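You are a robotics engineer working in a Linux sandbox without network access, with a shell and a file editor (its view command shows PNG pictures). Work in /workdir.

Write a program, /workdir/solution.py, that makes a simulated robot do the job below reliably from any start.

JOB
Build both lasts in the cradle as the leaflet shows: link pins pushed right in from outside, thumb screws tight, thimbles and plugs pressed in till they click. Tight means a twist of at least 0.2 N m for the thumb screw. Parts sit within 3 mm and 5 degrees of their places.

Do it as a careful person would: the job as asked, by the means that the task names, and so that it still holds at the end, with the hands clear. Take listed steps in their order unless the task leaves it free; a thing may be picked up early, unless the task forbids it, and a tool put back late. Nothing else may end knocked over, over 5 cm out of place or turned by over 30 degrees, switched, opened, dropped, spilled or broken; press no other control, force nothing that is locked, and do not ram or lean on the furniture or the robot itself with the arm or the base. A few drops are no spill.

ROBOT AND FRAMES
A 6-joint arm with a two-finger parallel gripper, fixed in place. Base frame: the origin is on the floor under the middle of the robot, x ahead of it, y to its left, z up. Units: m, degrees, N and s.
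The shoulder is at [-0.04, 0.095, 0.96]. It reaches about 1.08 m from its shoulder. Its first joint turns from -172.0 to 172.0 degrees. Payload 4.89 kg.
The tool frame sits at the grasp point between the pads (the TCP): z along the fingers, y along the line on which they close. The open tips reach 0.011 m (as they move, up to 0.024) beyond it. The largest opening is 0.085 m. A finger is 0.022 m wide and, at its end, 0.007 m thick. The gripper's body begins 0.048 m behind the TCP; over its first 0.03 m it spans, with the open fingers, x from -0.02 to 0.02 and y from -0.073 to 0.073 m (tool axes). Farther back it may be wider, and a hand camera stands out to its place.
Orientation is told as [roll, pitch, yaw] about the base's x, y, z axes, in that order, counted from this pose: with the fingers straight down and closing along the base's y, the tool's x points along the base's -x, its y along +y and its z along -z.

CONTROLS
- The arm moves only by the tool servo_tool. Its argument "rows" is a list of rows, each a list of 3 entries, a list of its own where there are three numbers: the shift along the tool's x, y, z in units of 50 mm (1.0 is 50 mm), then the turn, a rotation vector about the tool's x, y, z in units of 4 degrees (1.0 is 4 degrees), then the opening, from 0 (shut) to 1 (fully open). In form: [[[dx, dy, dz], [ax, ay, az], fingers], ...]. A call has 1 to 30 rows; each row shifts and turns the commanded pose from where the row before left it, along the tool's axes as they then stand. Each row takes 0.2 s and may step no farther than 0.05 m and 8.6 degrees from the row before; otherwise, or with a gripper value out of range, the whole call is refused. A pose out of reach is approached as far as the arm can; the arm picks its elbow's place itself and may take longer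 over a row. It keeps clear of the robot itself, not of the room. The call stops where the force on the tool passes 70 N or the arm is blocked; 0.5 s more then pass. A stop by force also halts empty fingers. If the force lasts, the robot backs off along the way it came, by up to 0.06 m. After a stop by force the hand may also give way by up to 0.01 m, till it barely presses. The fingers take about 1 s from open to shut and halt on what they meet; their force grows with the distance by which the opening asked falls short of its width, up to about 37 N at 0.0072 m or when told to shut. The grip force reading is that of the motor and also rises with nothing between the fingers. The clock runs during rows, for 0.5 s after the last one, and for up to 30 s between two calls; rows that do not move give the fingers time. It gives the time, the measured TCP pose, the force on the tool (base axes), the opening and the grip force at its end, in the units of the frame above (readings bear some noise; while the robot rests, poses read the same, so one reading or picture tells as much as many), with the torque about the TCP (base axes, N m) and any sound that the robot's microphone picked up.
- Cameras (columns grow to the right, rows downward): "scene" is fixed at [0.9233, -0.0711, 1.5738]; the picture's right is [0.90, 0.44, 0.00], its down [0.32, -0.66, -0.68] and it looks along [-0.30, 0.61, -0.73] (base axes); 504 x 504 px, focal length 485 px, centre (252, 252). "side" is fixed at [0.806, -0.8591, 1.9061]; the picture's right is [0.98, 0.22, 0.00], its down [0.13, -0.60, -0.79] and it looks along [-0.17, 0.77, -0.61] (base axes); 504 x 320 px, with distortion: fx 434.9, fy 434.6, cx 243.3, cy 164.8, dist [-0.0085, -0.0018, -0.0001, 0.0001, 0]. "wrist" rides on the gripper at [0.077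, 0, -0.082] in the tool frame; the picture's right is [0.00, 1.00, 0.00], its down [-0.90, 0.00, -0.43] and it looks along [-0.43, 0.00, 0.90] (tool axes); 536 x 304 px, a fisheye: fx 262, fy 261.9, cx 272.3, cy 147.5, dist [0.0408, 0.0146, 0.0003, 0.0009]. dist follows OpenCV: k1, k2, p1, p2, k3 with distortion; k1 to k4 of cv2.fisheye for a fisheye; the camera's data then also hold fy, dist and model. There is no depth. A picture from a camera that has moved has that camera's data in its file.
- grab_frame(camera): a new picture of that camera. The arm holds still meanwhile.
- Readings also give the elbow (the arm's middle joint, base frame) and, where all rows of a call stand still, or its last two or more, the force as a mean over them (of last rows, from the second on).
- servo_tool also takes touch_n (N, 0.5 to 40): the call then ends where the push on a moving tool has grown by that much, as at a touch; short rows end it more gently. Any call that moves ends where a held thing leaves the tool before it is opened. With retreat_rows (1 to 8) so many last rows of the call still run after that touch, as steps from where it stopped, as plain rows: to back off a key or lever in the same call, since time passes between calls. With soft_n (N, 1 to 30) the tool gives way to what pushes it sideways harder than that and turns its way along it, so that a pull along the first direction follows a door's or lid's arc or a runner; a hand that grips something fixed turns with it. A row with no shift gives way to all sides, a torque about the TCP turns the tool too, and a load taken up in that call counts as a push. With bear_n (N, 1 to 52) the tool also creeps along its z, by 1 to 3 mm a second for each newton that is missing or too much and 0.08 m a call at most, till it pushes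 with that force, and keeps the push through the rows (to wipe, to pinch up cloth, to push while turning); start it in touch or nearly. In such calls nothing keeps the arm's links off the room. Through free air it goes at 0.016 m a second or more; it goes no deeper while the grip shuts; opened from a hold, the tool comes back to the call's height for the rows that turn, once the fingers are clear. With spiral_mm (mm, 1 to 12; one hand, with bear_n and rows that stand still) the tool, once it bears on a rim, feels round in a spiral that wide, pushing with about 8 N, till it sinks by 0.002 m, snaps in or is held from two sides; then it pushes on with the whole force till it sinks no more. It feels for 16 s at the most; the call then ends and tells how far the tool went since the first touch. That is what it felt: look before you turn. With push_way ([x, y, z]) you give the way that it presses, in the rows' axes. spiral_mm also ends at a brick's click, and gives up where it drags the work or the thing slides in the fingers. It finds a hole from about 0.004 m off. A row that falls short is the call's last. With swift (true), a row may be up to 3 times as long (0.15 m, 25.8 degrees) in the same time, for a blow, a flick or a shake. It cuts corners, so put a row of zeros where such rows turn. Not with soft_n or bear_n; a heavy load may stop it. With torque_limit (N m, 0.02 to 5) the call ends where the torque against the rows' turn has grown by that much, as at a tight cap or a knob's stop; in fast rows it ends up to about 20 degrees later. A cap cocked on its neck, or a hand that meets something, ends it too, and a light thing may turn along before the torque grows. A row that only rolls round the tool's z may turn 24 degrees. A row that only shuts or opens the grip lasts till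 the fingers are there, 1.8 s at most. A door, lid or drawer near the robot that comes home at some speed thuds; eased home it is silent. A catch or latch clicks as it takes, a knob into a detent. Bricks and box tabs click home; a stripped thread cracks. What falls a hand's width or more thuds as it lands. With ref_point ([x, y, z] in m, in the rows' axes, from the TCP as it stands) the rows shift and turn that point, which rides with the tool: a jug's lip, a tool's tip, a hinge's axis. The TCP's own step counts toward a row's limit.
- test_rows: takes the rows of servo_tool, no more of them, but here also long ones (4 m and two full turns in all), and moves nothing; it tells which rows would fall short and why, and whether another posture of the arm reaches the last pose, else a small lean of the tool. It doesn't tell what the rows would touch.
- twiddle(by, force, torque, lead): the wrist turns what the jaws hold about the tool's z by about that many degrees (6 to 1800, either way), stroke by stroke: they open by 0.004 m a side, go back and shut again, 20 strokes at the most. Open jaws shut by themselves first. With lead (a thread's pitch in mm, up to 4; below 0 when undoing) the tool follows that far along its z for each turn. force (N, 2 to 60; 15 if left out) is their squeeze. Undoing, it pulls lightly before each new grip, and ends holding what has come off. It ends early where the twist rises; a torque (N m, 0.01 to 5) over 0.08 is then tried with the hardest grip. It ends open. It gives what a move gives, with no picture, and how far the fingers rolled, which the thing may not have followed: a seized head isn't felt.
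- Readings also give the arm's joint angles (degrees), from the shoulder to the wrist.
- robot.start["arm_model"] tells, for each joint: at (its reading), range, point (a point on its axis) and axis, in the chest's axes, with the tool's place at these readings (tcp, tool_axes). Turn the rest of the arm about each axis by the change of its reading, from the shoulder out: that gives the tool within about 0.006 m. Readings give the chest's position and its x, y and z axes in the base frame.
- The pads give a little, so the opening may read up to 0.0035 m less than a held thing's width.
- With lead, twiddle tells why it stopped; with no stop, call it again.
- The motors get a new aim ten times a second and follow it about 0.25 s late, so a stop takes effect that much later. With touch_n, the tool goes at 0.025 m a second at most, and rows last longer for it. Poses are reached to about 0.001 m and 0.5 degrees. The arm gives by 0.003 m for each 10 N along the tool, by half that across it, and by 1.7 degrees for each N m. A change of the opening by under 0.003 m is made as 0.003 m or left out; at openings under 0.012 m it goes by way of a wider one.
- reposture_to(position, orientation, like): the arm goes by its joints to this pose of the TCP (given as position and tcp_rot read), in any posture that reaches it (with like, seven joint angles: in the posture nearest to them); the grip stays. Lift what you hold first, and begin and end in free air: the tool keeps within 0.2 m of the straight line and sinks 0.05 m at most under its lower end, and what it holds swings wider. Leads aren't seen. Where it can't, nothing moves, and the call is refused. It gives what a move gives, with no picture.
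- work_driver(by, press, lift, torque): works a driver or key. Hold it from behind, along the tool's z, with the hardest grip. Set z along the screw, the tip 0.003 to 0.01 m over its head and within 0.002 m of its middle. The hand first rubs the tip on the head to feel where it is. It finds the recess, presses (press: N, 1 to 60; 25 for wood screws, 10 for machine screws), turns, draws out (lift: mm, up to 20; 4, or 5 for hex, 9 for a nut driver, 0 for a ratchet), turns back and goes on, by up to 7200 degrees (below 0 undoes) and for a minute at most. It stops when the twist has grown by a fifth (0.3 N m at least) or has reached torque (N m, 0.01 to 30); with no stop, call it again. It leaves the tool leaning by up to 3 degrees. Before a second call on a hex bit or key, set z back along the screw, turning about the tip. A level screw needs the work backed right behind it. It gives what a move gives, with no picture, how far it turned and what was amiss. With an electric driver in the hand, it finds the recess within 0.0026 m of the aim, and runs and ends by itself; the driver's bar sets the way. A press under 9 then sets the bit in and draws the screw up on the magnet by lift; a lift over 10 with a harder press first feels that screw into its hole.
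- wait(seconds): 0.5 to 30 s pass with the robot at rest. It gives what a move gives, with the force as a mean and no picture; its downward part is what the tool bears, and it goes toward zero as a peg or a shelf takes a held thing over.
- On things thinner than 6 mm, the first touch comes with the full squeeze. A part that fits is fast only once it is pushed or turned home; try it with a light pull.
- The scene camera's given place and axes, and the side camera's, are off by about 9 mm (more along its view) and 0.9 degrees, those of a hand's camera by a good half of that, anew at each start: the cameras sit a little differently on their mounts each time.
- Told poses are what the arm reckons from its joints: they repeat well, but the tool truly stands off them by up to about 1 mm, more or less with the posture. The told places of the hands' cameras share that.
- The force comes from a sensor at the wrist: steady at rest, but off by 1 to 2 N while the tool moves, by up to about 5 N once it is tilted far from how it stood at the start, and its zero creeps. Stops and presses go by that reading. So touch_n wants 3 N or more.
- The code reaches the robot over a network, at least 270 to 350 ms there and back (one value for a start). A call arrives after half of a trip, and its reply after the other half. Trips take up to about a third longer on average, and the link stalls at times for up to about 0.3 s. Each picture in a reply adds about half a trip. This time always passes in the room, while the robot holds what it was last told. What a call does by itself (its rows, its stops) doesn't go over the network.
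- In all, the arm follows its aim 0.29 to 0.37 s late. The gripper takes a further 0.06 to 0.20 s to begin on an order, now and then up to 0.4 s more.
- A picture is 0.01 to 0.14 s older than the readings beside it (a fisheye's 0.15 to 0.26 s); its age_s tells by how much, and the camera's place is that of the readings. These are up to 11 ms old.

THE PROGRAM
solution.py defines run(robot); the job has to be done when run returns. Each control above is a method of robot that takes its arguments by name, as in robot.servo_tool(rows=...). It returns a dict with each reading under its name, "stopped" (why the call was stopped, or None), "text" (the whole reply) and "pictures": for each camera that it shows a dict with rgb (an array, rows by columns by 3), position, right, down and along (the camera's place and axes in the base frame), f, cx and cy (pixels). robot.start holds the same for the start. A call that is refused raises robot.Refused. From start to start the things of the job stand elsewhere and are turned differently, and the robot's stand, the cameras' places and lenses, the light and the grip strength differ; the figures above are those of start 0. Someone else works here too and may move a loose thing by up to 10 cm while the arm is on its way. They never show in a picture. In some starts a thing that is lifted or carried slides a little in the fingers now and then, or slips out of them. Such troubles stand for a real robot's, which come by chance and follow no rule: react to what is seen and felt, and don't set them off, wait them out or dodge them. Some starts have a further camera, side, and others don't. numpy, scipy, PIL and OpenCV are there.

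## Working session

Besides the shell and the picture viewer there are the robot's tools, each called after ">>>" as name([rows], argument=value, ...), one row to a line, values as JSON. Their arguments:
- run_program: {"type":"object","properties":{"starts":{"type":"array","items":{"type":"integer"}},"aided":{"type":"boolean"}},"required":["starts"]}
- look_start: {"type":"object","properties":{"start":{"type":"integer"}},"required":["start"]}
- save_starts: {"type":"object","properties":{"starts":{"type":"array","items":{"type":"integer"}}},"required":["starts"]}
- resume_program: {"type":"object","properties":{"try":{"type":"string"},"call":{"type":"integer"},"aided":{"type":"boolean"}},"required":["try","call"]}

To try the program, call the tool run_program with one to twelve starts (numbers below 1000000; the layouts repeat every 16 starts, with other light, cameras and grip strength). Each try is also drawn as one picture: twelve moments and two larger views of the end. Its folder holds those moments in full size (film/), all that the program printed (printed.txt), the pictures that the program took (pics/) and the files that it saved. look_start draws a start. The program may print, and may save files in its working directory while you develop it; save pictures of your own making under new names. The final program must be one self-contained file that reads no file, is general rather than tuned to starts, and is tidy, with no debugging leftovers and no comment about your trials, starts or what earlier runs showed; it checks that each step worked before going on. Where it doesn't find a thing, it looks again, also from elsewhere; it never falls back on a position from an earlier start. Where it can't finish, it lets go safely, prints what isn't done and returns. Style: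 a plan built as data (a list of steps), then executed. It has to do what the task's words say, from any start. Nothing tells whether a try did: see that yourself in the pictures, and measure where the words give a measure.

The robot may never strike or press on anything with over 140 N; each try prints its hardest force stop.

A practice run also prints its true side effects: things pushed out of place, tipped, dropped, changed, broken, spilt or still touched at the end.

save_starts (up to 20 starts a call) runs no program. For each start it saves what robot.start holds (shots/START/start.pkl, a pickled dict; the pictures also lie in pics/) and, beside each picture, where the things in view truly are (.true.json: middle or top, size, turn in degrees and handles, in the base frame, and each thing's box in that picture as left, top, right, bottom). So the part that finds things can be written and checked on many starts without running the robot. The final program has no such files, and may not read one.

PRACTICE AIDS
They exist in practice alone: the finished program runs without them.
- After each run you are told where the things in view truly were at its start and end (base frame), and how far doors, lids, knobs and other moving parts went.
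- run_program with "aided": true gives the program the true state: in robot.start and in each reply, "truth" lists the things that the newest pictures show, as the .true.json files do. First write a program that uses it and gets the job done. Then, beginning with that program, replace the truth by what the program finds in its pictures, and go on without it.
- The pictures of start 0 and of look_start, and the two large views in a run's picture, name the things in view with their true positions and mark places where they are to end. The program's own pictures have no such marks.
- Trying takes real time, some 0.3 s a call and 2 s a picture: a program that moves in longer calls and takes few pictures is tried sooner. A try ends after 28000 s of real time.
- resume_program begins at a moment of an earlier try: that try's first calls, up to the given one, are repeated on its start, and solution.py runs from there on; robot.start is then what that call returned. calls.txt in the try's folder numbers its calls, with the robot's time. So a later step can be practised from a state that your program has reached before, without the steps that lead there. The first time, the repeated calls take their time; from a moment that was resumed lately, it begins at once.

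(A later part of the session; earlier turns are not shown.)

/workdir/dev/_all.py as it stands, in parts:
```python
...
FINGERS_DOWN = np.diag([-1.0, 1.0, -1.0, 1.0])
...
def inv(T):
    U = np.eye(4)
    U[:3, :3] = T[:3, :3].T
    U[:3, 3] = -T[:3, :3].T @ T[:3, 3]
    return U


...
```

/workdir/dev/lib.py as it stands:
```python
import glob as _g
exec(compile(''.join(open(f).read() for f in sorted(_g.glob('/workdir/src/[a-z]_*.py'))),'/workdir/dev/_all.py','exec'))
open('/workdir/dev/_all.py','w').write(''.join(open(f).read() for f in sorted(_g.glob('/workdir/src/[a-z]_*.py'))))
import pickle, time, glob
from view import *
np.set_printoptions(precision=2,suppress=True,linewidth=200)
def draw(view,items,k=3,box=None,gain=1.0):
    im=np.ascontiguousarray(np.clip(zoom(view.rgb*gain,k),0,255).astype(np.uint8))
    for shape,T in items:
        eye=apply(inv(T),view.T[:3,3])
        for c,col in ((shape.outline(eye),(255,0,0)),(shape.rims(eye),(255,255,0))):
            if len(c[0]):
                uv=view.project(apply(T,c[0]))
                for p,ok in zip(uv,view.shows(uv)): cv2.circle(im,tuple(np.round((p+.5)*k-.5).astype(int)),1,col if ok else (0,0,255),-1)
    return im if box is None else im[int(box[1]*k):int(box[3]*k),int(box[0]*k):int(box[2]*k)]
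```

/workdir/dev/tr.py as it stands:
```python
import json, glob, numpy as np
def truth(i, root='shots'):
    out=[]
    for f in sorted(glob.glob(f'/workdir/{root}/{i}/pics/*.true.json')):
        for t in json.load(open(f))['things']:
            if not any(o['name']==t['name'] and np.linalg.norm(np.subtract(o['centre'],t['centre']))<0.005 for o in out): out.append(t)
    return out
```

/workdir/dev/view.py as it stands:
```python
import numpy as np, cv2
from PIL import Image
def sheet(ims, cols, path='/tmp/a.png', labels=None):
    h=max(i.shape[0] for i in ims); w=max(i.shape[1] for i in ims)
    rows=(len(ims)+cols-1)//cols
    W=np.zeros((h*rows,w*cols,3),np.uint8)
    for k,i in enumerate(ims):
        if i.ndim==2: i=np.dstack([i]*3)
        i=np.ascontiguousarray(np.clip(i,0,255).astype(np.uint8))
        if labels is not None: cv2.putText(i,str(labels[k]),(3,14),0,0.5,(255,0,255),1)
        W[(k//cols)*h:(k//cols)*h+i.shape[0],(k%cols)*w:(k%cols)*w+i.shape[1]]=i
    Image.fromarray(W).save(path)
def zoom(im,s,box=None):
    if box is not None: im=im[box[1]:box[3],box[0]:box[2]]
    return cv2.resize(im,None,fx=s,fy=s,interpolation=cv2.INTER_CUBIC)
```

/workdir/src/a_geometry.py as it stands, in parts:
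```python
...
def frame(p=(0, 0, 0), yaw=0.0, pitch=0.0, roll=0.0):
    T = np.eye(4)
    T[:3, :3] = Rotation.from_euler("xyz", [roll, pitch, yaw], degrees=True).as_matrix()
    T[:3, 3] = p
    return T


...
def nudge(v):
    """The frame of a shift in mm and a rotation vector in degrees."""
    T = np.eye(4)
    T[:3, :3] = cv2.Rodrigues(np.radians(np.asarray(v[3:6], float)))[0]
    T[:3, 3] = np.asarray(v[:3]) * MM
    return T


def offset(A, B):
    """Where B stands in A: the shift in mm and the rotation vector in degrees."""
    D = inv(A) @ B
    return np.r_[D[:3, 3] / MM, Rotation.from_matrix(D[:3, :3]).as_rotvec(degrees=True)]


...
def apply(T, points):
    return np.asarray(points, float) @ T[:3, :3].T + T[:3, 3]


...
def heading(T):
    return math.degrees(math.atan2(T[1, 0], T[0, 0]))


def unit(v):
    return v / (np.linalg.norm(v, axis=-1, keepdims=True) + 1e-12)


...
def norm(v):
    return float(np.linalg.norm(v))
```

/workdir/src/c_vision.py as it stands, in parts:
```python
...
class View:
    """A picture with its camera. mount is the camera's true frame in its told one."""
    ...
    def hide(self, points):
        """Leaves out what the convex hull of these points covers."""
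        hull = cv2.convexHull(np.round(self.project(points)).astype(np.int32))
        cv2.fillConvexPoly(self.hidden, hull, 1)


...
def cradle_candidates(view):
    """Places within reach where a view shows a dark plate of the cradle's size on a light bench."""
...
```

View /workdir/start0/pics/000_scene.png

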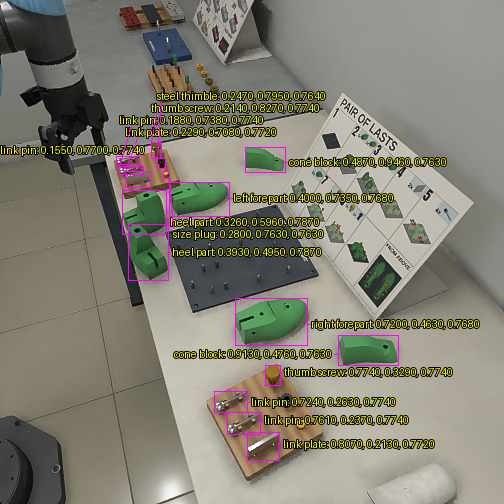

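```bash
cd /workdir/dev; cat solution_dummy 2>/dev/null; cat ../solution.py | head -120; cat fit0.py | head -80; cat > t2.py <<'E'
exec(open('lib.py').read())
S=pickle.load(open('survey6.pkl','rb'))
print(len(S))
for i,s in enumerate(S): print(i,s['tag'],np.round(s['tcp'],3),s['tcp_rot'])
print(S[0].keys())
E
python t2.py
```

```text
import numpy as np, cv2, math, time
from scipy.spatial.transform import Rotation as Rot
R0 = np.diag([-1.0, 1.0, -1.0])
def rz(d):
    return Rot.from_euler('z', d, degrees=True).as_matrix()
def rpy2R(r):
    return Rot.from_euler('xyz', r, degrees=True).as_matrix() @ R0
def R2rpy(R):
    return Rot.from_matrix(R @ R0.T).as_euler('xyz', degrees=True)
class Cam:
    def __init__(s, d):
        s.p = np.array(d['position'], float)
        R = np.array([d['right'], d['down'], d['along']], float).T
        u,_,vt = np.linalg.svd(R); s.R = u@vt
        s.fx = d['f']; s.fy = d.get('fy', d['f']); s.cx = d['cx']; s.cy = d['cy']
        s.model = d.get('model'); s.dist = np.array(d.get('dist', [0]*5), float)
        s.rgb = d.get('rgb')
    def project(s, P):
        Q = (np.asarray(P, float) - s.p) @ s.R
        x, y, z = Q[..., 0], Q[..., 1], Q[..., 2]
        if s.model == 'fisheye':
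            r = np.hypot(x, y) + 1e-12; t = np.arctan2(r, z); t2 = t*t; k = s.dist
            g = t*(1+t2*(k[0]+t2*(k[1]+t2*(k[2]+t2*k[3]))))/r
            a, b = x*g, y*g
        else:
            a, b = x/z, y/z
            k = s.dist; r2 = a*a+b*b; g = 1+r2*(k[0]+r2*(k[1]+r2*k[4]))
            a, b = a*g+2*k[2]*a*b+k[3]*(r2+2*a*a), b*g+k[2]*(r2+2*b*b)+2*k[3]*a*b
        return np.stack([s.fx*a+s.cx, s.fy*b+s.cy], -1)
    def ray(s, uv):
        uv = np.asarray(uv, float)
        a = (uv[..., 0]-s.cx)/s.fx; b = (uv[..., 1]-s.cy)/s.fy
        if s.model == 'fisheye':
            r = np.hypot(a, b)+1e-12; t = r.copy(); k = s.dist
            for _ in range(8):
                t2 = t*t; t = r/(1+t2*(k[0]+t2*(k[1]+t2*(k[2]+t2*k[3]))))
            d = np.stack([a/r*np.sin(t), b/r*np.sin(t), np.cos(t)], -1)
        else:
            x, y = a.copy(), b.copy(); k = s.dist
            for _ in range(5):
                r2 = x*x+y*y; g = 1+r2*(k[0]+r2*(k[1]+r2*k[4])); x, y = a/g, b/g
            d = np.stack([x, y, np.ones_like(x)], -1); d /= np.linalg.norm(d, axis=-1, keepdims=True)
        return d @ s.R.T
    def on_z(s, uv, z):
        d = s.ray(uv); return s.p + d*((z-s.p[2])/d[..., 2])[..., None]
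STILL = [[0,0,0],[0,0,0]]
class Arm:
    def __init__(s, robot):
        s.r = robot; s.take(robot.start); s.sync(); s.g = min(1.0, robot.start['opening']/0.085)
    def take(s, rep):
        s.last = rep
        s.p = np.array(rep['position'], float); s.R = rpy2R(rep['tcp_rot']); s.F = np.array(rep['force'])
        return rep
    def sync(s): s.cp, s.cR = s.p.copy(), s.R.copy()
    def rows_to(s, p0, R0_, p1, R1, g, step=0.04, turn=8.0):
        rv = Rot.from_matrix(R0_.T @ R1).as_rotvec(degrees=True)
        if np.hypot(rv[0], rv[1]) < 1e-6 and np.linalg.norm(p1-p0) < 1e-6: turn = max(turn, 20)
        n = max(1, math.ceil(np.linalg.norm(p1-p0)/step), math.ceil(np.linalg.norm(rv)/turn))
        rows = []; R = R0_; dR = Rot.from_rotvec(rv/n, degrees=True).as_matrix()
        for _ in range(n):
            rows.append([list(map(float, R.T @ (p1-p0)/n/0.05)), list(map(float, rv/n/4)), float(g)]); R = R @ dR
        return rows
    def path(s, poses, g=None, step=0.04, turn=8.0, settle=1, **kw):
        if g is not None: s.g = g
        rows = []; p0, Ra = s.cp, s.cR
        for p, R in poses:
            p = np.array(p, float); R = Ra if R is None else R
            rows += s.rows_to(p0, Ra, p, R, s.g, step, turn); p0, Ra = p, R
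        rows += [STILL+[s.g]]*settle
        for i in range(0, len(rows), 30):
            rep = s.take(s.r.servo_tool(rows=rows[i:i+30], **kw))
            if rep['stopped']: break
        s.cp, s.cR = p0, Ra
        if rep['stopped'] or kw or np.linalg.norm(s.p-s.cp) > 0.003: s.sync()
        return rep
    def move(s, p, R=None, **kw): return s.path([(p, R)], **kw)
    def grip(s, g):
        s.g = g; return s.take(s.r.servo_tool(rows=[STILL+[g]]))
def run(robot):
    import pickle
    a = Arm(robot)
    CAM = np.array([0.077,0,-0.082]); AL = np.array([-0.4278,0,0.9038])
    pics = []
    def look(tag, tgt, dist, yaw, pitch=0.0, roll=0.0):
        R = rz(yaw) @ rpy2R([roll, pitch, 0])
        c = np.array(tgt) - R @ AL*dist
        p = c - R @ CAM
        z = max(a.p[2], p[2], 0.9)
        rep = a.path([([a.cp[0], a.cp[1], z], None), ([p[0], p[1], z], R), (p, R)], settle=3)
        f = robot.grab_frame(camera='wrist'); d = f['pictures']['wrist']
        d['tag'] = tag; d['tcp'] = rep['position']; d['tcp_rot'] = rep['tcp_rot']; d['q'] = rep['joint angles']; d['truth'] = f.get('truth')
        print(tag, np.round(p-a.p,4), rep['stopped'], rep['time_s'])
        pics.append(d)
    C = [0.402,0.523,0.746]
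    for yaw, pitch, dist in ((-45,0,.27),(0,0,.22),(45,0,.27),(45,-25,.3),(45,20,.22),(90,0,.22),(135,0,.27),(170,0,.25)):
        look('cradle', C, dist, yaw, pitch)
    a.move(a.cp, rz(60)@R0)
    for tag, tgt, y0, dist in (('cone',[0.668,0.391,0.765],37,0.15),('heel',[0.474,0.325,0.80],42,0.19),('RF',[0.601,0.484,0.775],45,0.17),('LF',[0.219,0.702,0.775],36,0.17)):
        for dy, pitch in ((-150,0),(-130,-20),(-90,10),(-90,-25),(-45,-20),(-45,10),(0,15),(0,-30),(45,10),(45,-20),(90,10),(90,-25),(130,-20),(150,0)):
            look(tag, tgt, dist + (0.04 if pitch < 0 else 0), y0+dy, pitch)
        a.path([([a.p[0],a.p[1],0.95], None), ([a.p[0],a.p[1],0.95], rz(40)@R0)])
    pickle.dump(pics, open('survey.pkl','wb'))
from geo import *
from scipy.optimize import least_squares
def corrected(d, he):
    c = Cam(d); c.p = c.p + c.R @ he[:3]; c.R = c.R @ Rot.from_rotvec(he[3:6]).as_matrix(); return c
def sample(img, uv):
    return cv2.remap(img, uv[...,0].astype(np.float32), uv[...,1].astype(np.float32), cv2.INTER_CUBIC, borderMode=cv2.BORDER_REPLICATE)
def find_edges(img, uv, n, L):
    """rising edge along n; returns offset, strength, inside value, outside value"""
    s = np.arange(-L-3, L+3.01, 0.5); t = np.stack([-n[:,1], n[:,0]], 1)
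    prof = sum(sample(img, uv[:,None]+s[None,:,None]*n[:,None]+k*t[:,None]) for k in (-1,0,1))/3
    g = cv2.filter2D(prof, -1, np.array([[-1,-2,-2,-1.5,0,1.5,2,2,1]],np.float32)/14.5*1.0)
    gg = g[:,6:-6]; i = gg.argmax(1)+6; r = np.arange(len(i))
    a,b,c = g[r,i-1],g[r,i],g[r,i+1]
    off = s[i]+0.5*np.clip(0.5*(a-c)/np.minimum(a-2*b+c,-1e-6),-1,1)
    return off, b, prof[r,i-6], prof[r,i+6]
def finger_mask(shape=(304,536)):
    m = np.zeros(shape,np.uint8)
    cv2.fillPoly(m,[np.array([[40,304],[70,250],[125,235],[155,200],[172,190],[196,192],[200,230],[180,285],[205,304]])],1)
    cv2.fillPoly(m,[np.array([[505,304],[480,250],[425,235],[400,200],[385,190],[358,192],[353,230],[372,285],[355,304]])],1)
    return m
FM = finger_mask()
def inview(uv, m=5):
    ok = (uv[:,0]>m)&(uv[:,0]<536-m)&(uv[:,1]>m)&(uv[:,1]<304-m)
    i = np.clip(uv.round().astype(int),0,[535,303])
    return ok & (FM[i[:,1],i[:,0]]==0)
def place(P, pose):
    return np.asarray(P) @ rz(pose[3]).T + pose[:3]
64
0 cradle [0.37 0.55 0.91] [0.1, 0.3, -45.0]
1 cradle [0.38 0.52 0.86] [0.3, 0.1, -0.1]
2 cradle [0.38 0.5  0.91] [0.2, 0.0, 44.9]
3 cradle [0.31 0.43 0.9 ] [-0.3, -24.9, 45.0]
4 cradle [0.42 0.54 0.86] [0.0, 19.9, 44.9]
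5 cradle [0.4  0.51 0.86] [0.2, 0.0, 89.9]
6 cradle [0.43 0.5  0.91] [0.1, -0.3, 134.9]
7 cradle [0.43 0.52 0.89] [0.1, -0.1, 170.0]
8 cone [0.66 0.38 0.82] [0.1, 0.1, -112.9]
9 cone [0.67 0.43 0.85] [-0.1, -20.1, -92.7]
10 cone [0.68 0.37 0.81] [-0.1, 9.8, -52.8]
11 cone [0.64 0.42 0.84] [0.1, -24.9, -53.0]
12 cone [0.63 0.4  0.85] [0.0, -20.0, -7.7]
13 cone [0.69 0.39 0.82] [0.1, 10.0, -7.6]
14 cone [0.69 0.41 0.81] [0.2, 15.1, 37.3]
15 cone [0.63 0.36 0.84] [-0.1, -29.9, 37.3]
16 cone [0.67 0.41 0.81] [0.2, 9.9, 82.1]
17 cone [0.66 0.36 0.85] [0.1, -20.0, 82.1]
18 cone [0.65 0.41 0.81] [0.1, 9.9, 127.1]
19 cone [0.69 0.36 0.84] [0.1, -25.2, 126.8]
20 cone [0.7  0.38 0.85] [-0.1, -20.2, 167.1]
21 cone [0.66 0.39 0.82] [0.0, -0.1, -173.0]
22 heel [0.47 0.33 0.89] [0.0, 0.0, -107.7]
23 heel [0.47 0.39 0.91] [-0.1, -20.0, -87.7]
24 heel [0.48 0.32 0.89] [-0.2, 10.0, -48.1]
25 heel [0.42 0.38 0.91] [-0.1, -24.7, -48.0]
26 heel [0.41 0.33 0.91] [0.0, -20.0, -2.8]
27 heel [0.48 0.33 0.89] [-0.2, 10.1, -3.0]
28 heel [0.49 0.34 0.89] [0.2, 15.1, 41.9]
29 heel [0.41 0.27 0.9 ] [0.4, -29.9, 41.8]
30 heel [0.47 0.34 0.89] [0.2, 9.9, 87.0]
31 heel [0.47 0.26 0.91] [0.2, -19.9, 87.1]
32 heel [0.47 0.34 0.89] [0.2, 9.9, 131.8]
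33 heel [0.52 0.27 0.91] [-0.1, -25.1, 132.1]
34 heel [0.54 0.32 0.91] [0.1, -20.2, 171.9]
35 heel [0.48 0.33 0.89] [-0.1, -0.1, -167.9]
36 RF [0.6  0.48 0.85] [-0.4, -0.1, -105.0]
37 RF [0.6  0.53 0.87] [-0.3, -19.8, -84.8]
38 RF [0.61 0.47 0.84] [0.0, 10.0, -45.0]
39 RF [0.56 0.53 0.87] [-0.2, -24.8, -45.1]
40 RF [0.55 0.48 0.87] [0.1, -19.8, 0.0]
41 RF [0.62 0.48 0.84] [0.0, 10.3, 0.2]
42 RF [0.62 0.5  0.84] [0.1, 15.3, 44.9]
43 RF [0.55 0.44 0.86] [0.1, -29.8, 44.9]
44 RF [0.6  0.5  0.84] [0.2, 9.8, 89.9]
45 RF [0.6  0.44 0.87] [0.1, -20.1, 90.0]
46 RF [0.59 0.5  0.84] [0.1, 9.8, 134.8]
47 RF [0.64 0.45 0.87] [0.3, -25.3, 135.1]
48 RF [0.65 0.48 0.87] [0.0, -20.4, 175.0]
49 RF [0.6  0.48 0.85] [-0.3, -0.5, -165.1]
50 LF [0.23 0.69 0.95] [-0.2, 0.1, -109.8]
51 LF [0.22 0.75 0.87] [-0.4, -20.1, -94.1]
52 LF [0.23 0.69 0.84] [-0.2, 10.0, -54.1]
53 LF [0.19 0.75 0.87] [-0.3, -24.7, -53.9]
54 LF [0.17 0.71 0.87] [-0.1, -19.7, -9.2]
55 LF [0.23 0.7  0.84] [-0.2, 10.2, -9.1]
56 LF [0.24 0.71 0.84] [0.2, 15.1, 35.9]
57 LF [0.17 0.66 0.86] [0.4, -29.7, 35.8]
58 LF [0.22 0.72 0.84] [0.4, 10.1, 81.1]
59 LF [0.21 0.65 0.87] [0.4, -19.9, 81.0]
60 LF [0.21 0.72 0.84] [0.6, 9.7, 126.1]
61 LF [0.25 0.66 0.87] [0.3, -25.1, 125.8]
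62 LF [0.27 0.69 0.87] [0.0, -20.4, 165.9]
63 LF [0.21 0.7  0.85] [0.0, -0.3, -174.2]
dict_keys(['position', 'right', 'down', 'along', 'f', 'cx', 'cy', 'fy', 'dist', 'model', 'age_s', 'rgb', 'tag', 'tcp', 'tcp_rot', 'q', 'truth'])
```

```bash
cd /workdir/dev; cat > t2.py <<'E'
exec(open('lib.py').read())
S=pickle.load(open('survey6.pkl','rb'))
sheet([s['rgb'] for s in S[:8]]+[S[i]['rgb'] for i in (14,28,42,56)],3)
S0=pickle.load(open('survey0.pkl','rb'))
for i,s in enumerate(S0): print(i,s['tag'],np.round(s['tcp'],3),s['tcp_rot'],end=' | ')
E
python t2.py
```

```text
0 cradle [0.52 0.61 0.91] [0.1, 0.0, -0.1] | 1 cradle [0.53 0.58 0.91] [0.0, -0.1, 44.8] | 2 cradle [0.56 0.57 0.91] [0.1, 0.2, 89.9] | 3 cradle [0.59 0.58 0.91] [-0.1, 0.1, 135.2] | 4 cradle [0.6  0.6  0.91] [-0.1, -0.1, 170.1] | 5 cradle [0.56 0.57 0.91] [0.0, 0.1, 89.8] | 6 cradle [0.52 0.61 0.91] [0.1, 0.2, -0.2] | 7 cradle [0.53 0.63 0.91] [0.1, -0.2, -44.9] | 8 cradle [0.56 0.65 0.91] [0.0, 0.1, -90.0] | 9 cradle [0.57 0.59 0.83] [-0.1, 15.1, -45.0] | 10 cradle [0.64 0.66 0.83] [0.3, 14.9, -44.9] | 11 cradle [0.5  0.52 0.83] [-0.1, 15.0, -45.1] | 12 cradle [0.57 0.62 0.83] [-0.2, 14.9, 45.0] | 13 cradle [0.61 0.65 0.83] [-0.2, 14.8, 45.0] | 14 cradle [0.5  0.55 0.83] [0.3, 15.1, 45.1] | 15 cradle [0.55 0.62 0.83] [0.0, 14.9, 134.8] | 16 cradle [0.62 0.69 0.83] [0.0, 14.9, 134.8] | 17 cradle [0.48 0.55 0.83] [0.3, 15.2, 135.0] | 18 RF [0.61 0.5  0.9 ] [5.4, 6.7, -150.7] | 19 RF [0.61 0.5  0.9 ] [5.4, 6.7, -150.7] | 20 RF [0.61 0.51 0.9 ] [6.4, 6.2, -150.1] | 21 RF [0.61 0.51 0.9 ] [6.4, 6.2, -150.1] | 22 RF [0.72 0.47 0.85] [-0.3, 0.0, 47.8] | 23 RF [0.74 0.48 0.84] [0.0, 19.2, 48.0] | 24 RF [0.68 0.42 0.87] [-0.2, -25.0, 48.1] | 25 RF [0.72 0.47 0.85] [0.2, 0.3, 93.0] | 26 RF [0.72 0.47 0.85] [0.0, -0.1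, 138.0] | 27 RF [0.76 0.42 0.87] [0.1, -24.9, 138.0] | 28 RF [0.72 0.46 0.85] [0.0, -0.1, -176.9] | 29 tray [0.79 0.27 0.86] [0.1, -0.2, -80.0] | 30 tray [0.79 0.27 0.85] [-0.1, 0.1, -35.1] | 31 tray [0.73 0.3  0.87] [0.1, -25.4, -35.0] | 32 tray [0.79 0.27 0.86] [-0.1, 0.1, 10.1] | 33 tray [0.79 0.27 0.86] [-0.3, 0.2, 55.0] | 34 tray [0.81 0.3  0.85] [0.1, 24.9, 55.0] | 35 tray [0.75 0.21 0.87] [0.1, -24.7, 54.9] | 36 tray [0.78 0.27 0.86] [-0.2, -0.2, 100.2] | 37 tray [0.79 0.27 0.85] [-0.3, 0.2, 145.2] | 38 tray [0.84 0.23 0.87] [0.0, -25.0, 144.9] | 39 tray [0.79 0.27 0.89] [-0.1, -1.7, -174.6] | 40 heel [0.39 0.49 0.88] [0.2, 0.1, -71.0] | 41 heel [0.39 0.49 0.88] [-0.4, 0.0, -26.1] | 42 heel [0.33 0.52 0.9 ] [0.1, -25.1, -26.2] | 43 heel [0.39 0.49 0.88] [-0.3, -0.1, 19.0] | 44 heel [0.39 0.49 0.88] [0.3, 0.2, 63.9] | 45 heel [0.41 0.53 0.87] [-0.2, 24.8, 64.1] | 46 heel [0.36 0.44 0.9 ] [0.1, -24.8, 63.8] | 47 heel [0.39 0.49 0.88] [-0.1, 0.0, 109.1] | 48 heel [0.39 0.49 0.88] [-0.2, 0.0, 154.1] | 49 heel [0.45 0.47 0.9 ] [0.2, -25.0, 153.7] | 50 heel [0.39 0.49 0.88] [-0.3, -0.1, -160.9] | 51 LF [0.4  0.73 0.85] [0.0, 0.0, -81.0] | 52 LF [0.4  0.73 0.85] [0.1, 0.0, -36.2] | 53 LF [0.35 0.77 0.87] [0.0, -25.0, -35.9] | 54 LF [0.4  0.74 0.85] [-0.3, 0.0, 9.4] | 55 LF [0.4  0.74 0.85] [0.0, 0.0, 53.7] | 56 LF [0.41 0.76 0.84] [-0.1, 18.3, 54.2] | 57 LF [0.37 0.69 0.87] [0.4, -25.2, 53.8] | 58 LF [0.4  0.74 0.85] [-0.1, 0.1, 99.4] | 59 LF [0.4  0.74 0.85] [-0.3, -0.1, 144.1] | 60 LF [0.45 0.7  0.87] [0.0, -24.8, 144.1] | 61 LF [0.4  0.73 0.85] [0.0, 0.2, -171.1] | 62 cone [0.79 0.53 0.94] [0.6, 0.0, -33.8] | 63 cone [0.8  0.53 0.93] [0.5, -3.3, -36.9] | 64 cone [0.81 0.52 0.92] [0.9, -2.9, -35.2] | 65 cone [0.82 0.52 0.91] [1.1, -3.0, -28.6] | 66 cone [0.82 0.51 0.91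] [1.2, -2.7, -27.0] | 67 cone [0.87 0.45 0.85] [-0.1, -25.2, 28.9] | 68 cone [0.89 0.47 0.9 ] [-2.6, -11.2, 55.3] | 69 cone [0.89 0.47 0.9 ] [-3.3, -10.5, 62.0] | 70 cone [0.9  0.46 0.89] [-1.9, -13.5, 74.4] | 
```

View /tmp/a.png

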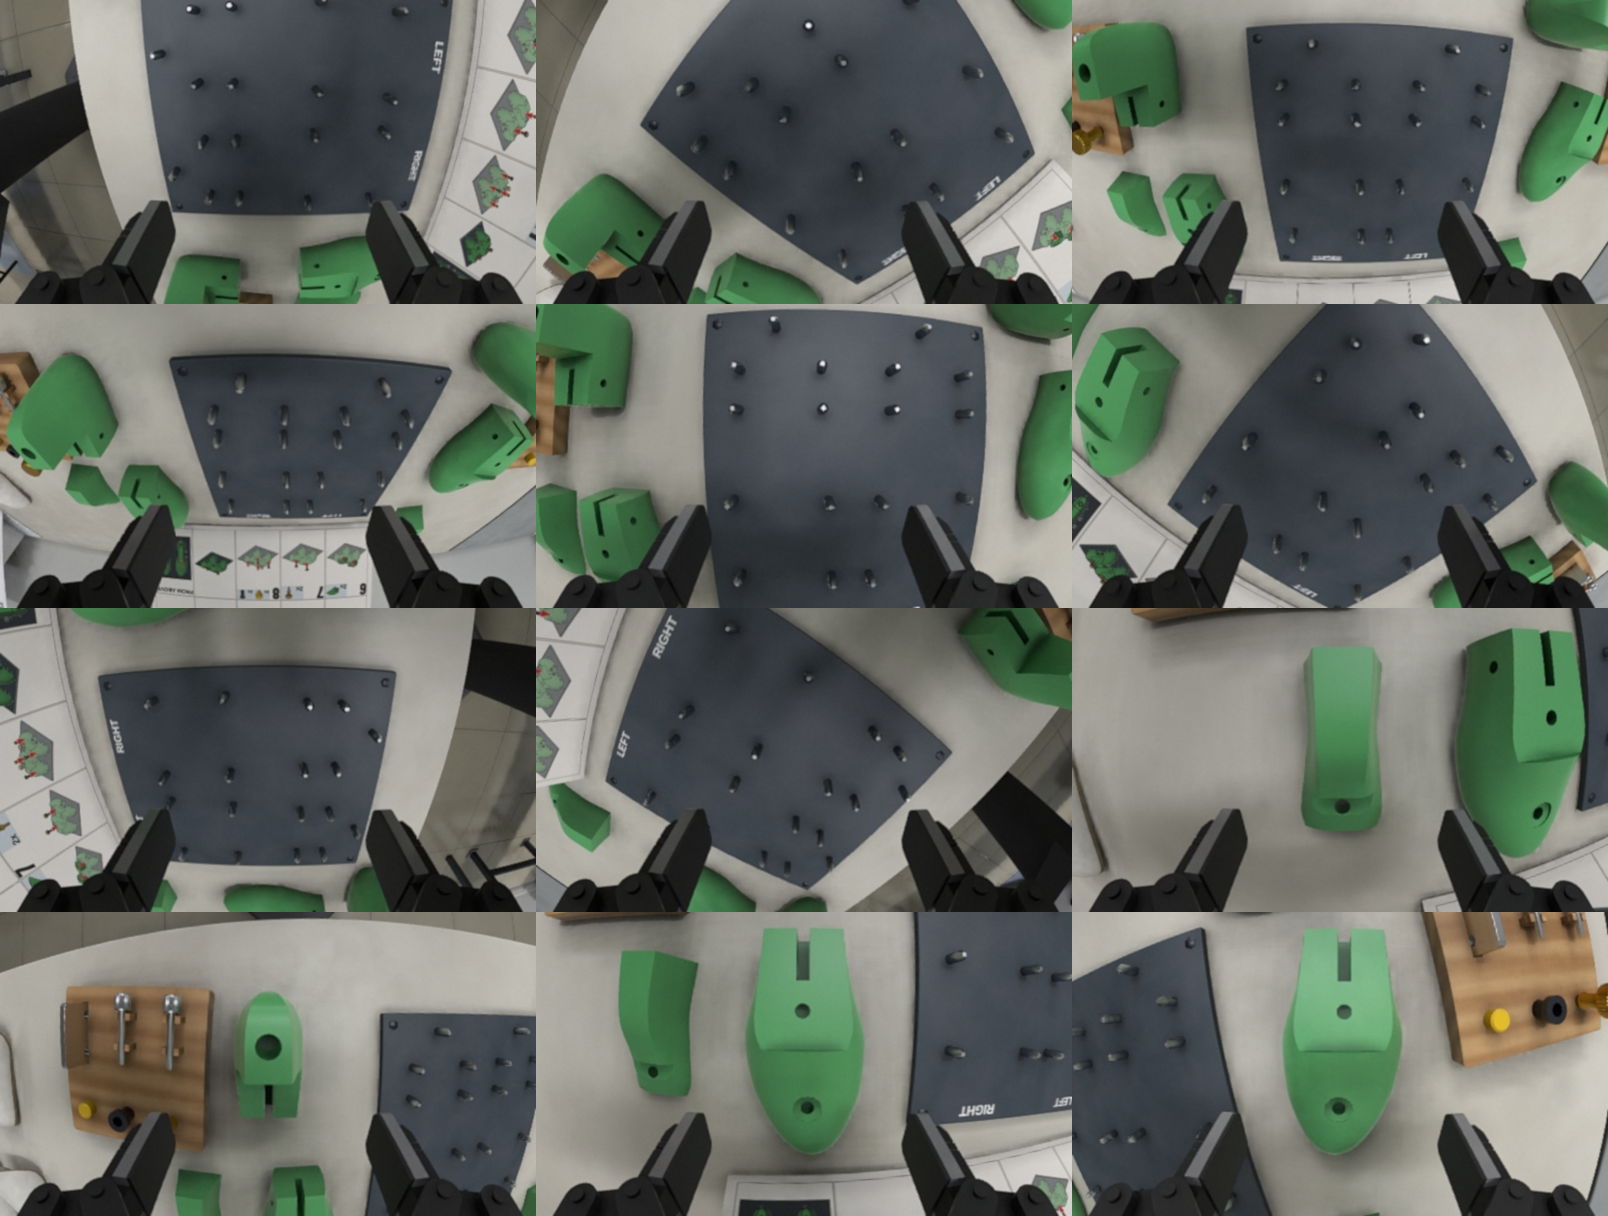

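```bash
cd /workdir/dev; head -20 ../runs/007_start6/calls.txt | cut -c1-200; ls ../runs/007_start6 ../runs/007_start6/pics | head -20; cat > t3.py <<'E'
exec(open('lib.py').read())
from tr import truth
st=pickle.load(open('../shots/0/start.pkl','rb'))
print(st.keys()); print(st['arm_model'])
for i in range(16):
    T=truth(i)
    for p in [t for t in T if t['name']=='link plate']:
        yaw=p['turn'] if not isinstance(p['turn'],(list,tuple)) else p['turn'][-1]
        F=frame(p['centre'],yaw)
        out=[]
        for t in T:
            if t['name'] in('link pin','thumb screw','steel thimble','size plug'):
                q=apply(inv(F),t['centre'])*1000
                if np.linalg.norm(q)<135: out.append((t['name'][-5:],*np.round(q+[-30,-49,0])[:2].astype(int).tolist()))
        print(i,yaw,sorted(out))
S=pickle.load(open('survey6.pkl','rb'))
def posture(T):
    P=T[:3,3]-0.242*T[:3,2]-np.array([0.06,0,0.96])
    az=math.atan2(P[1],P[0])-math.asin(0.1333/np.hypot(P[0],P[1]))
    n=np.array([-math.sin(az),math.cos(az),0])
    a5=unit(np.cross(T[:3,2],n))
    W=P-0.1333*n-0.0997*a5
    return math.degrees(az),norm(W),math.degrees(math.atan2(a5@T[:3,1],-a5@T[:3,0]))
for s in S[::5]:
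    r=s['tcp_rot'];T=frame(s['tcp'],r[2],r[1],r[0])@FINGERS_DOWN
    q=s['q']; print(q,np.array(posture(T)), math.sqrt(.425**2+.392**2+2*.425*.392*math.cos(math.radians(q[3]))))
E
python t3.py
```

```text
1 4.5 s servo_tool
2 4.8 s grab_frame
3 8.4 s servo_tool
4 8.8 s grab_frame
5 12.4 s servo_tool
6 12.7 s grab_frame
7 15.7 s servo_tool
8 16.0 s grab_frame
9 19.4 s servo_tool
10 19.7 s grab_frame
11 23.3 s servo_tool
12 23.6 s grab_frame
13 27.2 s servo_tool
14 27.6 s grab_frame
15 30.7 s servo_tool
16 31.0 s grab_frame
17 33.6 s servo_tool
18 40.4 s servo_tool
19 40.7 s grab_frame
20 44.3 s servo_tool
../runs/007_start6:
calls.txt
film
film.png
pics
printed.txt
solution.py
survey.pkl

../runs/007_start6/pics:
000_scene.json
000_scene.png
000_side.json
000_side.png
000_wrist.json
000_wrist.png
002_wrist.json
002_wrist.png
005_wrist.json
005_wrist.png
dict_keys(['stopped', 'text', 'time_s', 'position', 'tcp_rot', 'force', 'moment', 'opening', 'grip_force', 'joint angles', 'elbow', 'chest position', 'chest axes', 'pictures', 'arm_model'])
{'at': [46.31, 6.48, 0.0, 99.16, 105.67, 89.91, 46.38], 'range': [[-170.0, 170.0], [-95.0, 112.0], [0.0, 0.0], [2.0, 164.0], [-66.0, 273.0], [-170.0, 170.0], [-175.0, 175.0]], 'point': [[0.06, 0.0, 0.0], [-0.0398, 0.0953, 0.0], [-0.0398, 0.0953, 0.0], [0.0881, 0.0395, 0.4223], [0.3488, 0.3125, 0.3166], [0.257, 0.4002, 0.3166], [0.326, 0.4727, 0.2167]], 'axis': [[0.0, 0.0, 1.0], [-0.7231, 0.6907, 0.0], [0.0, 0.0, 0.0], [-0.7231, 0.6907, 0.0], [0.7231, -0.6907, 0.0], [-0.6907, -0.7231, -0.0005], [-0.0008, 0.0015, -1.0]], 'slides': [False, False, False, False, False, False, False], 'tcp': [0.3258, 0.4729, 0.0746], 'tool_axes': [[-1.0, 0.0011, 0.0008], [0.0011, 1.0, 0.0015], [-0.0008, 0.0015, -1.0]]}Traceback (most recent call last):
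  File "/workdir/dev/t3.py", line 8, in <module>
    yaw=p['turn'] if not isinstance(p['turn'],(list,tuple)) else p['turn'][-1]
                                    ~^^^^^^^^
KeyError: 'turn'
```

```bash
cd /workdir/dev; python -c "
from tr import truth
for t in truth(0)[:4]: print(t)
"
```

```text
{'name': 'left forepart', 'centre': [0.4, 0.735, 0.768], 'size': [0.15, 0.082, 0.057], 'yaw': 54.0, 'tilt': 0, 'foot_top_z': [0.74, 0.797], 'box': [169, 182, 229, 216]}
{'name': 'heel part', 'centre': [0.326, 0.596, 0.787], 'size': [0.095, 0.057, 0.095], 'yaw': -124.0, 'tilt': 0, 'foot_top_z': [0.74, 0.835], 'box': [122, 190, 166, 234]}
{'name': 'cone block', 'centre': [0.487, 0.946, 0.763], 'size': [0.106, 0.059, 0.045], 'yaw': 17.0, 'tilt': 0, 'foot_top_z': [0.74, 0.785], 'box': [245, 147, 285, 172]}
{'name': 'link plate', 'centre': [0.229, 0.708, 0.772], 'size': [0.058, 0.006, 0.044], 'yaw': 46.0, 'tilt': 0, 'foot_top_z': [0.75, 0.794], 'box': [125, 171, 150, 187]}
```

```bash
cd /workdir/dev; sed -i "s/yaw=p\['turn'\].*/yaw=p['yaw']/; s/^print(st.keys.*//" t3.py; python t3.py
```

```text
0 46.0 [(' plug', 45, -47), ('imble', 45, -2), ('k pin', -37, 1), ('k pin', -37, 47), ('screw', 45, 44)]
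0 55.0 [('k pin', -37, 2), ('k pin', -37, 48), ('screw', 46, 45)]
1 43.0 [(' plug', 45, -46), ('imble', 45, -1), ('k pin', -38, 48), ('k pin', -37, 2), ('screw', 45, 46)]
1 56.0 [('k pin', -37, 1), ('k pin', -37, 47), ('screw', 44, 45)]
2 43.0 [(' plug', 45, -48), ('imble', 45, -3), ('k pin', -37, 1), ('k pin', -37, 48), ('screw', 45, 44)]
2 43.0 [('k pin', -37, 2), ('k pin', -36, 48), ('screw', 45, 45)]
3 41.0 [(' plug', 45, -47), ('imble', 45, -1), ('k pin', -38, 1), ('k pin', -37, 48), ('screw', 44, 46)]
3 65.0 [('k pin', -38, 48), ('k pin', -37, 2), ('screw', 45, 46)]
4 40.0 [(' plug', 45, -48), ('imble', 45, -3), ('k pin', -37, 47), ('k pin', -36, 1), ('screw', 46, 44)]
4 25.0 [('k pin', -37, 3), ('k pin', -37, 48), ('screw', 46, 45)]
5 38.0 [(' plug', 45, -48), ('imble', 46, -3), ('k pin', -36, 2), ('k pin', -36, 47), ('screw', 46, 44)]
5 51.0 [('k pin', -37, 1), ('k pin', -37, 47), ('screw', 45, 45)]
6 49.0 [(' plug', 45, -46), ('imble', 44, -2), ('k pin', -38, 1), ('k pin', -38, 47), ('screw', 44, 46)]
6 37.0 [('k pin', -37, 1), ('k pin', -37, 48), ('screw', 45, 45)]
7 67.0 [(' plug', 45, -47), ('imble', 46, -2), ('k pin', -36, 2), ('k pin', -36, 48), ('screw', 45, 45)]
7 53.0 [('k pin', -37, 1), ('k pin', -37, 47), ('screw', 45, 45)]
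8 59.0 [(' plug', 46, -47), ('imble', 45, -1), ('k pin', -37, 2), ('k pin', -37, 48), ('screw', 45, 45)]
8 41.0 [('k pin', -36, 2), ('k pin', -36, 48), ('screw', 46, 44)]
9 53.0 [(' plug', 46, -47), ('imble', 46, -2), ('k pin', -37, 1), ('k pin', -36, 48), ('screw', 46, 45)]
9 47.0 [('k pin', -38, 48), ('k pin', -37, 1), ('screw', 45, 45)]
10 57.0 [(' plug', 46, -46), ('imble', 45, -1), ('k pin', -37, 2), ('k pin', -37, 48), ('screw', 45, 45)]
10 34.0 [('k pin', -37, 2), ('k pin', -37, 48), ('screw', 45, 45)]
11 45.0 [(' plug', 45, -46), ('imble', 45, -1), ('k pin', -38, 48), ('k pin', -37, 2), ('screw', 44, 46)]
11 47.0 [('k pin', -36, 1), ('k pin', -36, 48), ('screw', 45, 45)]
12 48.0 [(' plug', 44, -47), ('imble', 45, -1), ('k pin', -37, 2), ('k pin', -37, 48), ('screw', 45, 45)]
12 55.0 [('k pin', -37, 1), ('k pin', -37, 48), ('screw', 46, 45)]
13 40.0 [(' plug', 45, -47), ('imble', 44, -1), ('k pin', -38, 48), ('k pin', -37, 1), ('screw', 44, 45)]
13 32.0 [('k pin', -37, 2), ('k pin', -36, 48), ('screw', 45, 45)]
14 40.0 [(' plug', 45, -47), ('imble', 45, -2), ('k pin', -38, 48), ('k pin', -37, 1), ('screw', 45, 45)]
14 38.0 [('k pin', -37, 2), ('k pin', -36, 49), ('screw', 46, 45)]
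15 52.0 [(' plug', 45, -48), ('imble', 46, -3), ('k pin', -37, 2), ('k pin', -37, 47), ('screw', 46, 44)]
15 54.0 [('k pin', -38, 48), ('k pin', -37, 2), ('screw', 44, 46)]
[48.0, 24.9, 0.0, 95.0, 120.0, 89.7, 93.0] [48.01  0.55 93.01] 0.552493173275906
[43.3, 25.8, 0.0, 101.6, 127.3, 89.8, -46.6] [ 43.31   0.52 -46.59] 0.5170008091620019
[17.3, 42.8, 0.0, 80.0, 119.3, 80.9, 69.8] [17.38  0.63 69.89] 0.6262176720587029
[17.5, 31.5, 0.0, 113.1, 173.2, 80.4, -17.3] [ 17.59   0.45 -17.25] 0.4511787591938403
[17.3, 50.9, 0.0, 57.3, 90.6, 79.9, -151.4] [  17.31    0.72 -151.34] 0.717145086285303
[42.6, 16.2, 0.0, 112.0, 127.9, 114.7, 90.6] [42.61  0.46 90.72] 0.4576790175153522
[28.5, 17.7, 0.0, 107.9, 120.2, 98.4, -58.1] [ 28.57   0.48 -58.02] 0.4815368884614182
[23.4, 14.2, 0.0, 113.7, 127.8, 89.9, -168.7] [  23.46    0.45 -168.64] 0.44761590769121923
[37.5, 31.5, 0.0, 98.2, 145.7, 101.8, 35.8] [37.61  0.54 35.93] 0.5355044717734144
[21.1, 31.3, 0.0, 96.0, 134.7, 71.2, -67.7] [ 21.18   0.55 -67.61] 0.5472294912001892
[65.5, 32.7, 0.0, 75.8, 108.5, 89.8, 175.4] [ 65.61   0.65 175.41] 0.645000326336985
[61.9, 40.2, 0.0, 79.8, 116.5, 80.4, 70.7] [61.99  0.63 70.77] 0.6271312745147424
[70.2, 44.2, 0.0, 71.6, 109.9, 97.7, -55.4] [ 70.28   0.66 -55.36] 0.6629202509433352
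```

```bash
cd /workdir; cat > src/d_hand.py <<'E'
# ---------------------------------------------------------------- the hand

FULL_OPENING = 0.085
CAMERA_AT, CAMERA_WAY = np.array([0.077, 0, -0.082]), unit(np.array([-0.43, 0, 0.90]))


def posture(T):
    """For a frame of the tool: the span from shoulder to wrist, and the last joint's angle."""
    wrist = T[:3, 3] - 0.242 * T[:3, 2] - (0.06, 0, 0.96)
    swing = math.atan2(wrist[1], wrist[0]) - math.asin(min(1, 0.1333 / np.hypot(*wrist[:2])))
    sideways = np.array([-math.sin(swing), math.cos(swing), 0])
    link = unit(np.cross(T[:3, 2], sideways))
    return norm(wrist - 0.1333 * sideways - 0.0997 * link), math.degrees(math.atan2(link @ T[:3, 1], -link @ T[:3, 0]))


def in_reach(T):
    span, roll = posture(T)
    return 0.25 < span < 0.808 and abs(roll) < 171


def between(A, B, step, turn=8.0):
    """Frames from A to B along a straight line, turning the way that the last joint allows."""
    roll_a, roll_b = posture(A)[1], posture(B)[1]
    A, B = A @ frame(yaw=-roll_a), B @ frame(yaw=-roll_b)
    whole = offset(A, B)
    count = max(1, math.ceil(norm(whole[:3]) * MM / step), math.ceil(norm(whole[3:] + Z * (roll_b - roll_a)) / turn))
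    return [A @ nudge(whole * s) @ frame(yaw=roll_a + s * (roll_b - roll_a)) for s in np.arange(1, count + 1) / count]


def tip_reach(opening):
    """How far the finger tips stand beyond the tool's frame."""
    return np.interp(opening / MM, (0, 20, 40, 55, 70, 81, 85), (24.2, 24.3, 23, 20.3, 16.8, 13, 11)) * MM


def box(x, y, z):
    """The corners of a box, from its three ranges in mm."""
    return np.array([(a, b, c) for a in x for b in y for c in z]) * MM


def finger_boxes(opening, margin=0.0):
    """The ranges in mm that the pads and their links take up in the tool's frame."""
    half, tip = opening / 2 / MM, tip_reach(opening) / MM
    one = [((-11, 11), (half, half + 8), (tip - 38, tip)),
           ((-14, 14), (half + 2, half + 22), (tip - 50, tip - 30)),
           ((-19, 19), (half - 3, half + 31), (-70, tip - 44))]
    both = one + [(x, (-y[1], -y[0]), z) for x, y, z in one]
    return [[(low - margin, high + margin) for low, high in ranges] for ranges in both]


class Hand:
    """Moves the tool between frames and keeps the latest readings."""

    def __init__(self, robot):
        self.robot = robot
        self.note(robot.start)
        self.aim, self.asked = self.pose, min(self.opening, FULL_OPENING)
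        self.white, self.mount = np.ones(3), np.eye(4)

    def note(self, reply):
        roll, pitch, yaw = reply["tcp_rot"]
        self.pose = frame(reply["position"], yaw, pitch, roll) @ FINGERS_DOWN
        self.force, self.opening = np.array(reply["force"]), reply["opening"]
        self.stopped, self.text = reply["stopped"], reply["text"]

    def go(self, *goals, opening=None, step=0.045, rest=2, **feel):
        """Moves through the goals; feel holds the options of servo_tool. Tells whether it went all the way."""
        if opening is not None:
            self.asked = opening
        path = [self.aim]
        for goal in goals:
            path += between(path[-1], goal, step)
        path += [path[-1]] * rest
        steps = [offset(a, b) for a, b in zip(path, path[1:])]
        rows = [[(v[:3] / 50).tolist(), (v[3:] / 4).tolist(), self.asked / FULL_OPENING] for v in steps]
        for first in range(0, len(rows), 30):
            self.note(self.robot.servo_tool(rows=rows[first:first + 30], **feel))
            if self.stopped:
                break
        miss = offset(self.pose, path[-1])
        arrived = not self.stopped and norm(miss[:3]) < 3 and norm(miss[3:]) < 2
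        if not arrived or "bear_n" in feel:
            self.aim = self.pose
        else:
            # The motors' aim persists between calls, and the tool rests within half a millimetre of it.
            self.aim = self.pose @ nudge(np.clip(miss, -0.35, 0.35))
            self.aim[:3, 3] = np.clip(path[-1][:3, 3], self.pose[:3, 3] - 0.55 * MM, self.pose[:3, 3] + 0.55 * MM)
        return arrived

    def grip(self, opening):
        self.go(opening=opening, rest=1)

    def look(self):
        """A picture of the hand camera, with the fingers left out."""
        view = View(self.robot.grab_frame(camera="wrist")["pictures"]["wrist"], self.white, self.mount)
        view.tool = self.pose
        for ranges in finger_boxes(self.opening, 1.5):
            view.hide(apply(self.pose, box(*ranges)))
        return view
E
cat > dev/spy.py <<'E'
# ---------------------------------------------------------------- DEV HARNESS
import pickle, time, traceback
np.set_printoptions(precision=2, suppress=True, linewidth=200)
class Spy:
    def __init__(s, robot, first=0, verbose=True):
        s.r = robot; s.start = robot.start; s.Refused = robot.Refused; s.n = first; s.pics = []; s.verbose = verbose; s.truth = robot.start.get('truth'); s.tag = ''
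        s.last = robot.start
    def __getattr__(s, name):
        f = getattr(s.r, name)
        def call(**kw):
            rep = f(**kw); s.n += 1
            if rep.get('truth'): s.truth = rep['truth']
            if name == 'grab_frame':
                d = dict(rep['pictures'][kw['camera']]); d.update(n=s.n, camera=kw['camera'], tag=s.tag, truth=rep.get('truth'), tcp=s.last['position'], tcp_rot=s.last['tcp_rot'], opening=s.last['opening'])
                s.pics.append(d)
                if s.verbose: print(f'   [{s.n}] picture {len(s.pics)-1}')
            elif name != 'test_rows':
                s.last = rep
                if s.verbose:
                    opts = {k: (np.round(v, 2).tolist() if not isinstance(v, bool) else v) for k, v in kw.items() if k != 'rows'}
                    extra = ' / '.join(l for l in rep['text'].splitlines() if l and l.split(':')[0] not in ('time_s','position','tcp_rot','force','moment','opening','grip_force','joint angles','elbow','chest position','chest axes'))
                    print(f"   [{s.n}] {rep['time_s']:.0f}s {name[:5]} {len(kw.get('rows', []))} {opts or ''} p={np.round(np.array(rep['position'])*1000,1).tolist()} r={rep['tcp_rot']} F={rep['force']} M={rep['moment']} o={rep['opening']*1000:.1f} g={rep['grip_force']} {extra}")
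            return rep
        return call
    def save(s):
        pickle.dump(s.pics, open('pics.pkl', 'wb'))
E
cat > build.sh <<'E'
#!/bin/bash
# build.sh [dev files...]
cd /workdir
cat src/[a-z]_*.py > solution.py
for f in "$@"; do cat dev/$f >> solution.py; done
python -m py_compile solution.py && wc -l solution.py
E
chmod +x build.sh
cat > dev/ex6.py <<'E'

def vantage(target, distance, yaw, pitch):
    for p in np.arange(pitch, -36, -5.0):
        T = frame(yaw=yaw, pitch=p) @ FINGERS_DOWN
        T[:3, 3] = target - T[:3, :3] @ (CAMERA_AT + distance * CAMERA_WAY)
        if in_reach(T): return T
def run(robot):
    spy = Spy(robot); h = Hand(spy)
    t0 = time.time()
    try:
        scene = View(robot.start['pictures']['scene'])
        C = cradle_candidates(scene)[0][1]
        spy.tag = 'over'
        h.go(vantage(C[:3,3], 0.40, heading(C), 15)); v = h.look()
        c = cradle_candidates(v); print([(round(s,2), T[:3,3], heading(T)) for s,T in c], C[:3,3])
        C = c[0][1]; yaw = heading(C)
        spy.tag = 'cal'
        for dy, pitch, d in ((0,-20,.29),(-45,0,.25),(-90,10,.26),(45,0,.25),(90,10,.26),(115,0,.25)):
            T = vantage(C[:3,3], d, yaw+dy, pitch)
            if T is None: print('no', dy); continue
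            h.go(T); h.look()
        spy.tag = 'over'
        for y, dy in ((-0.3,30),(-0.3,-30),(0.3,30),(0.3,-30)):
            T = vantage(apply(C,(0,y,0)), 0.38, yaw+dy, 10)
            h.go(T); h.look()
        pickle.dump(C, open('C.pkl','wb'))
    finally:
        spy.save(); print('real', time.time()-t0, time.strftime('%H:%M:%S', time.gmtime(t0)))
E
./build.sh spy.py ex6.py
```

```text
636 solution.py
```

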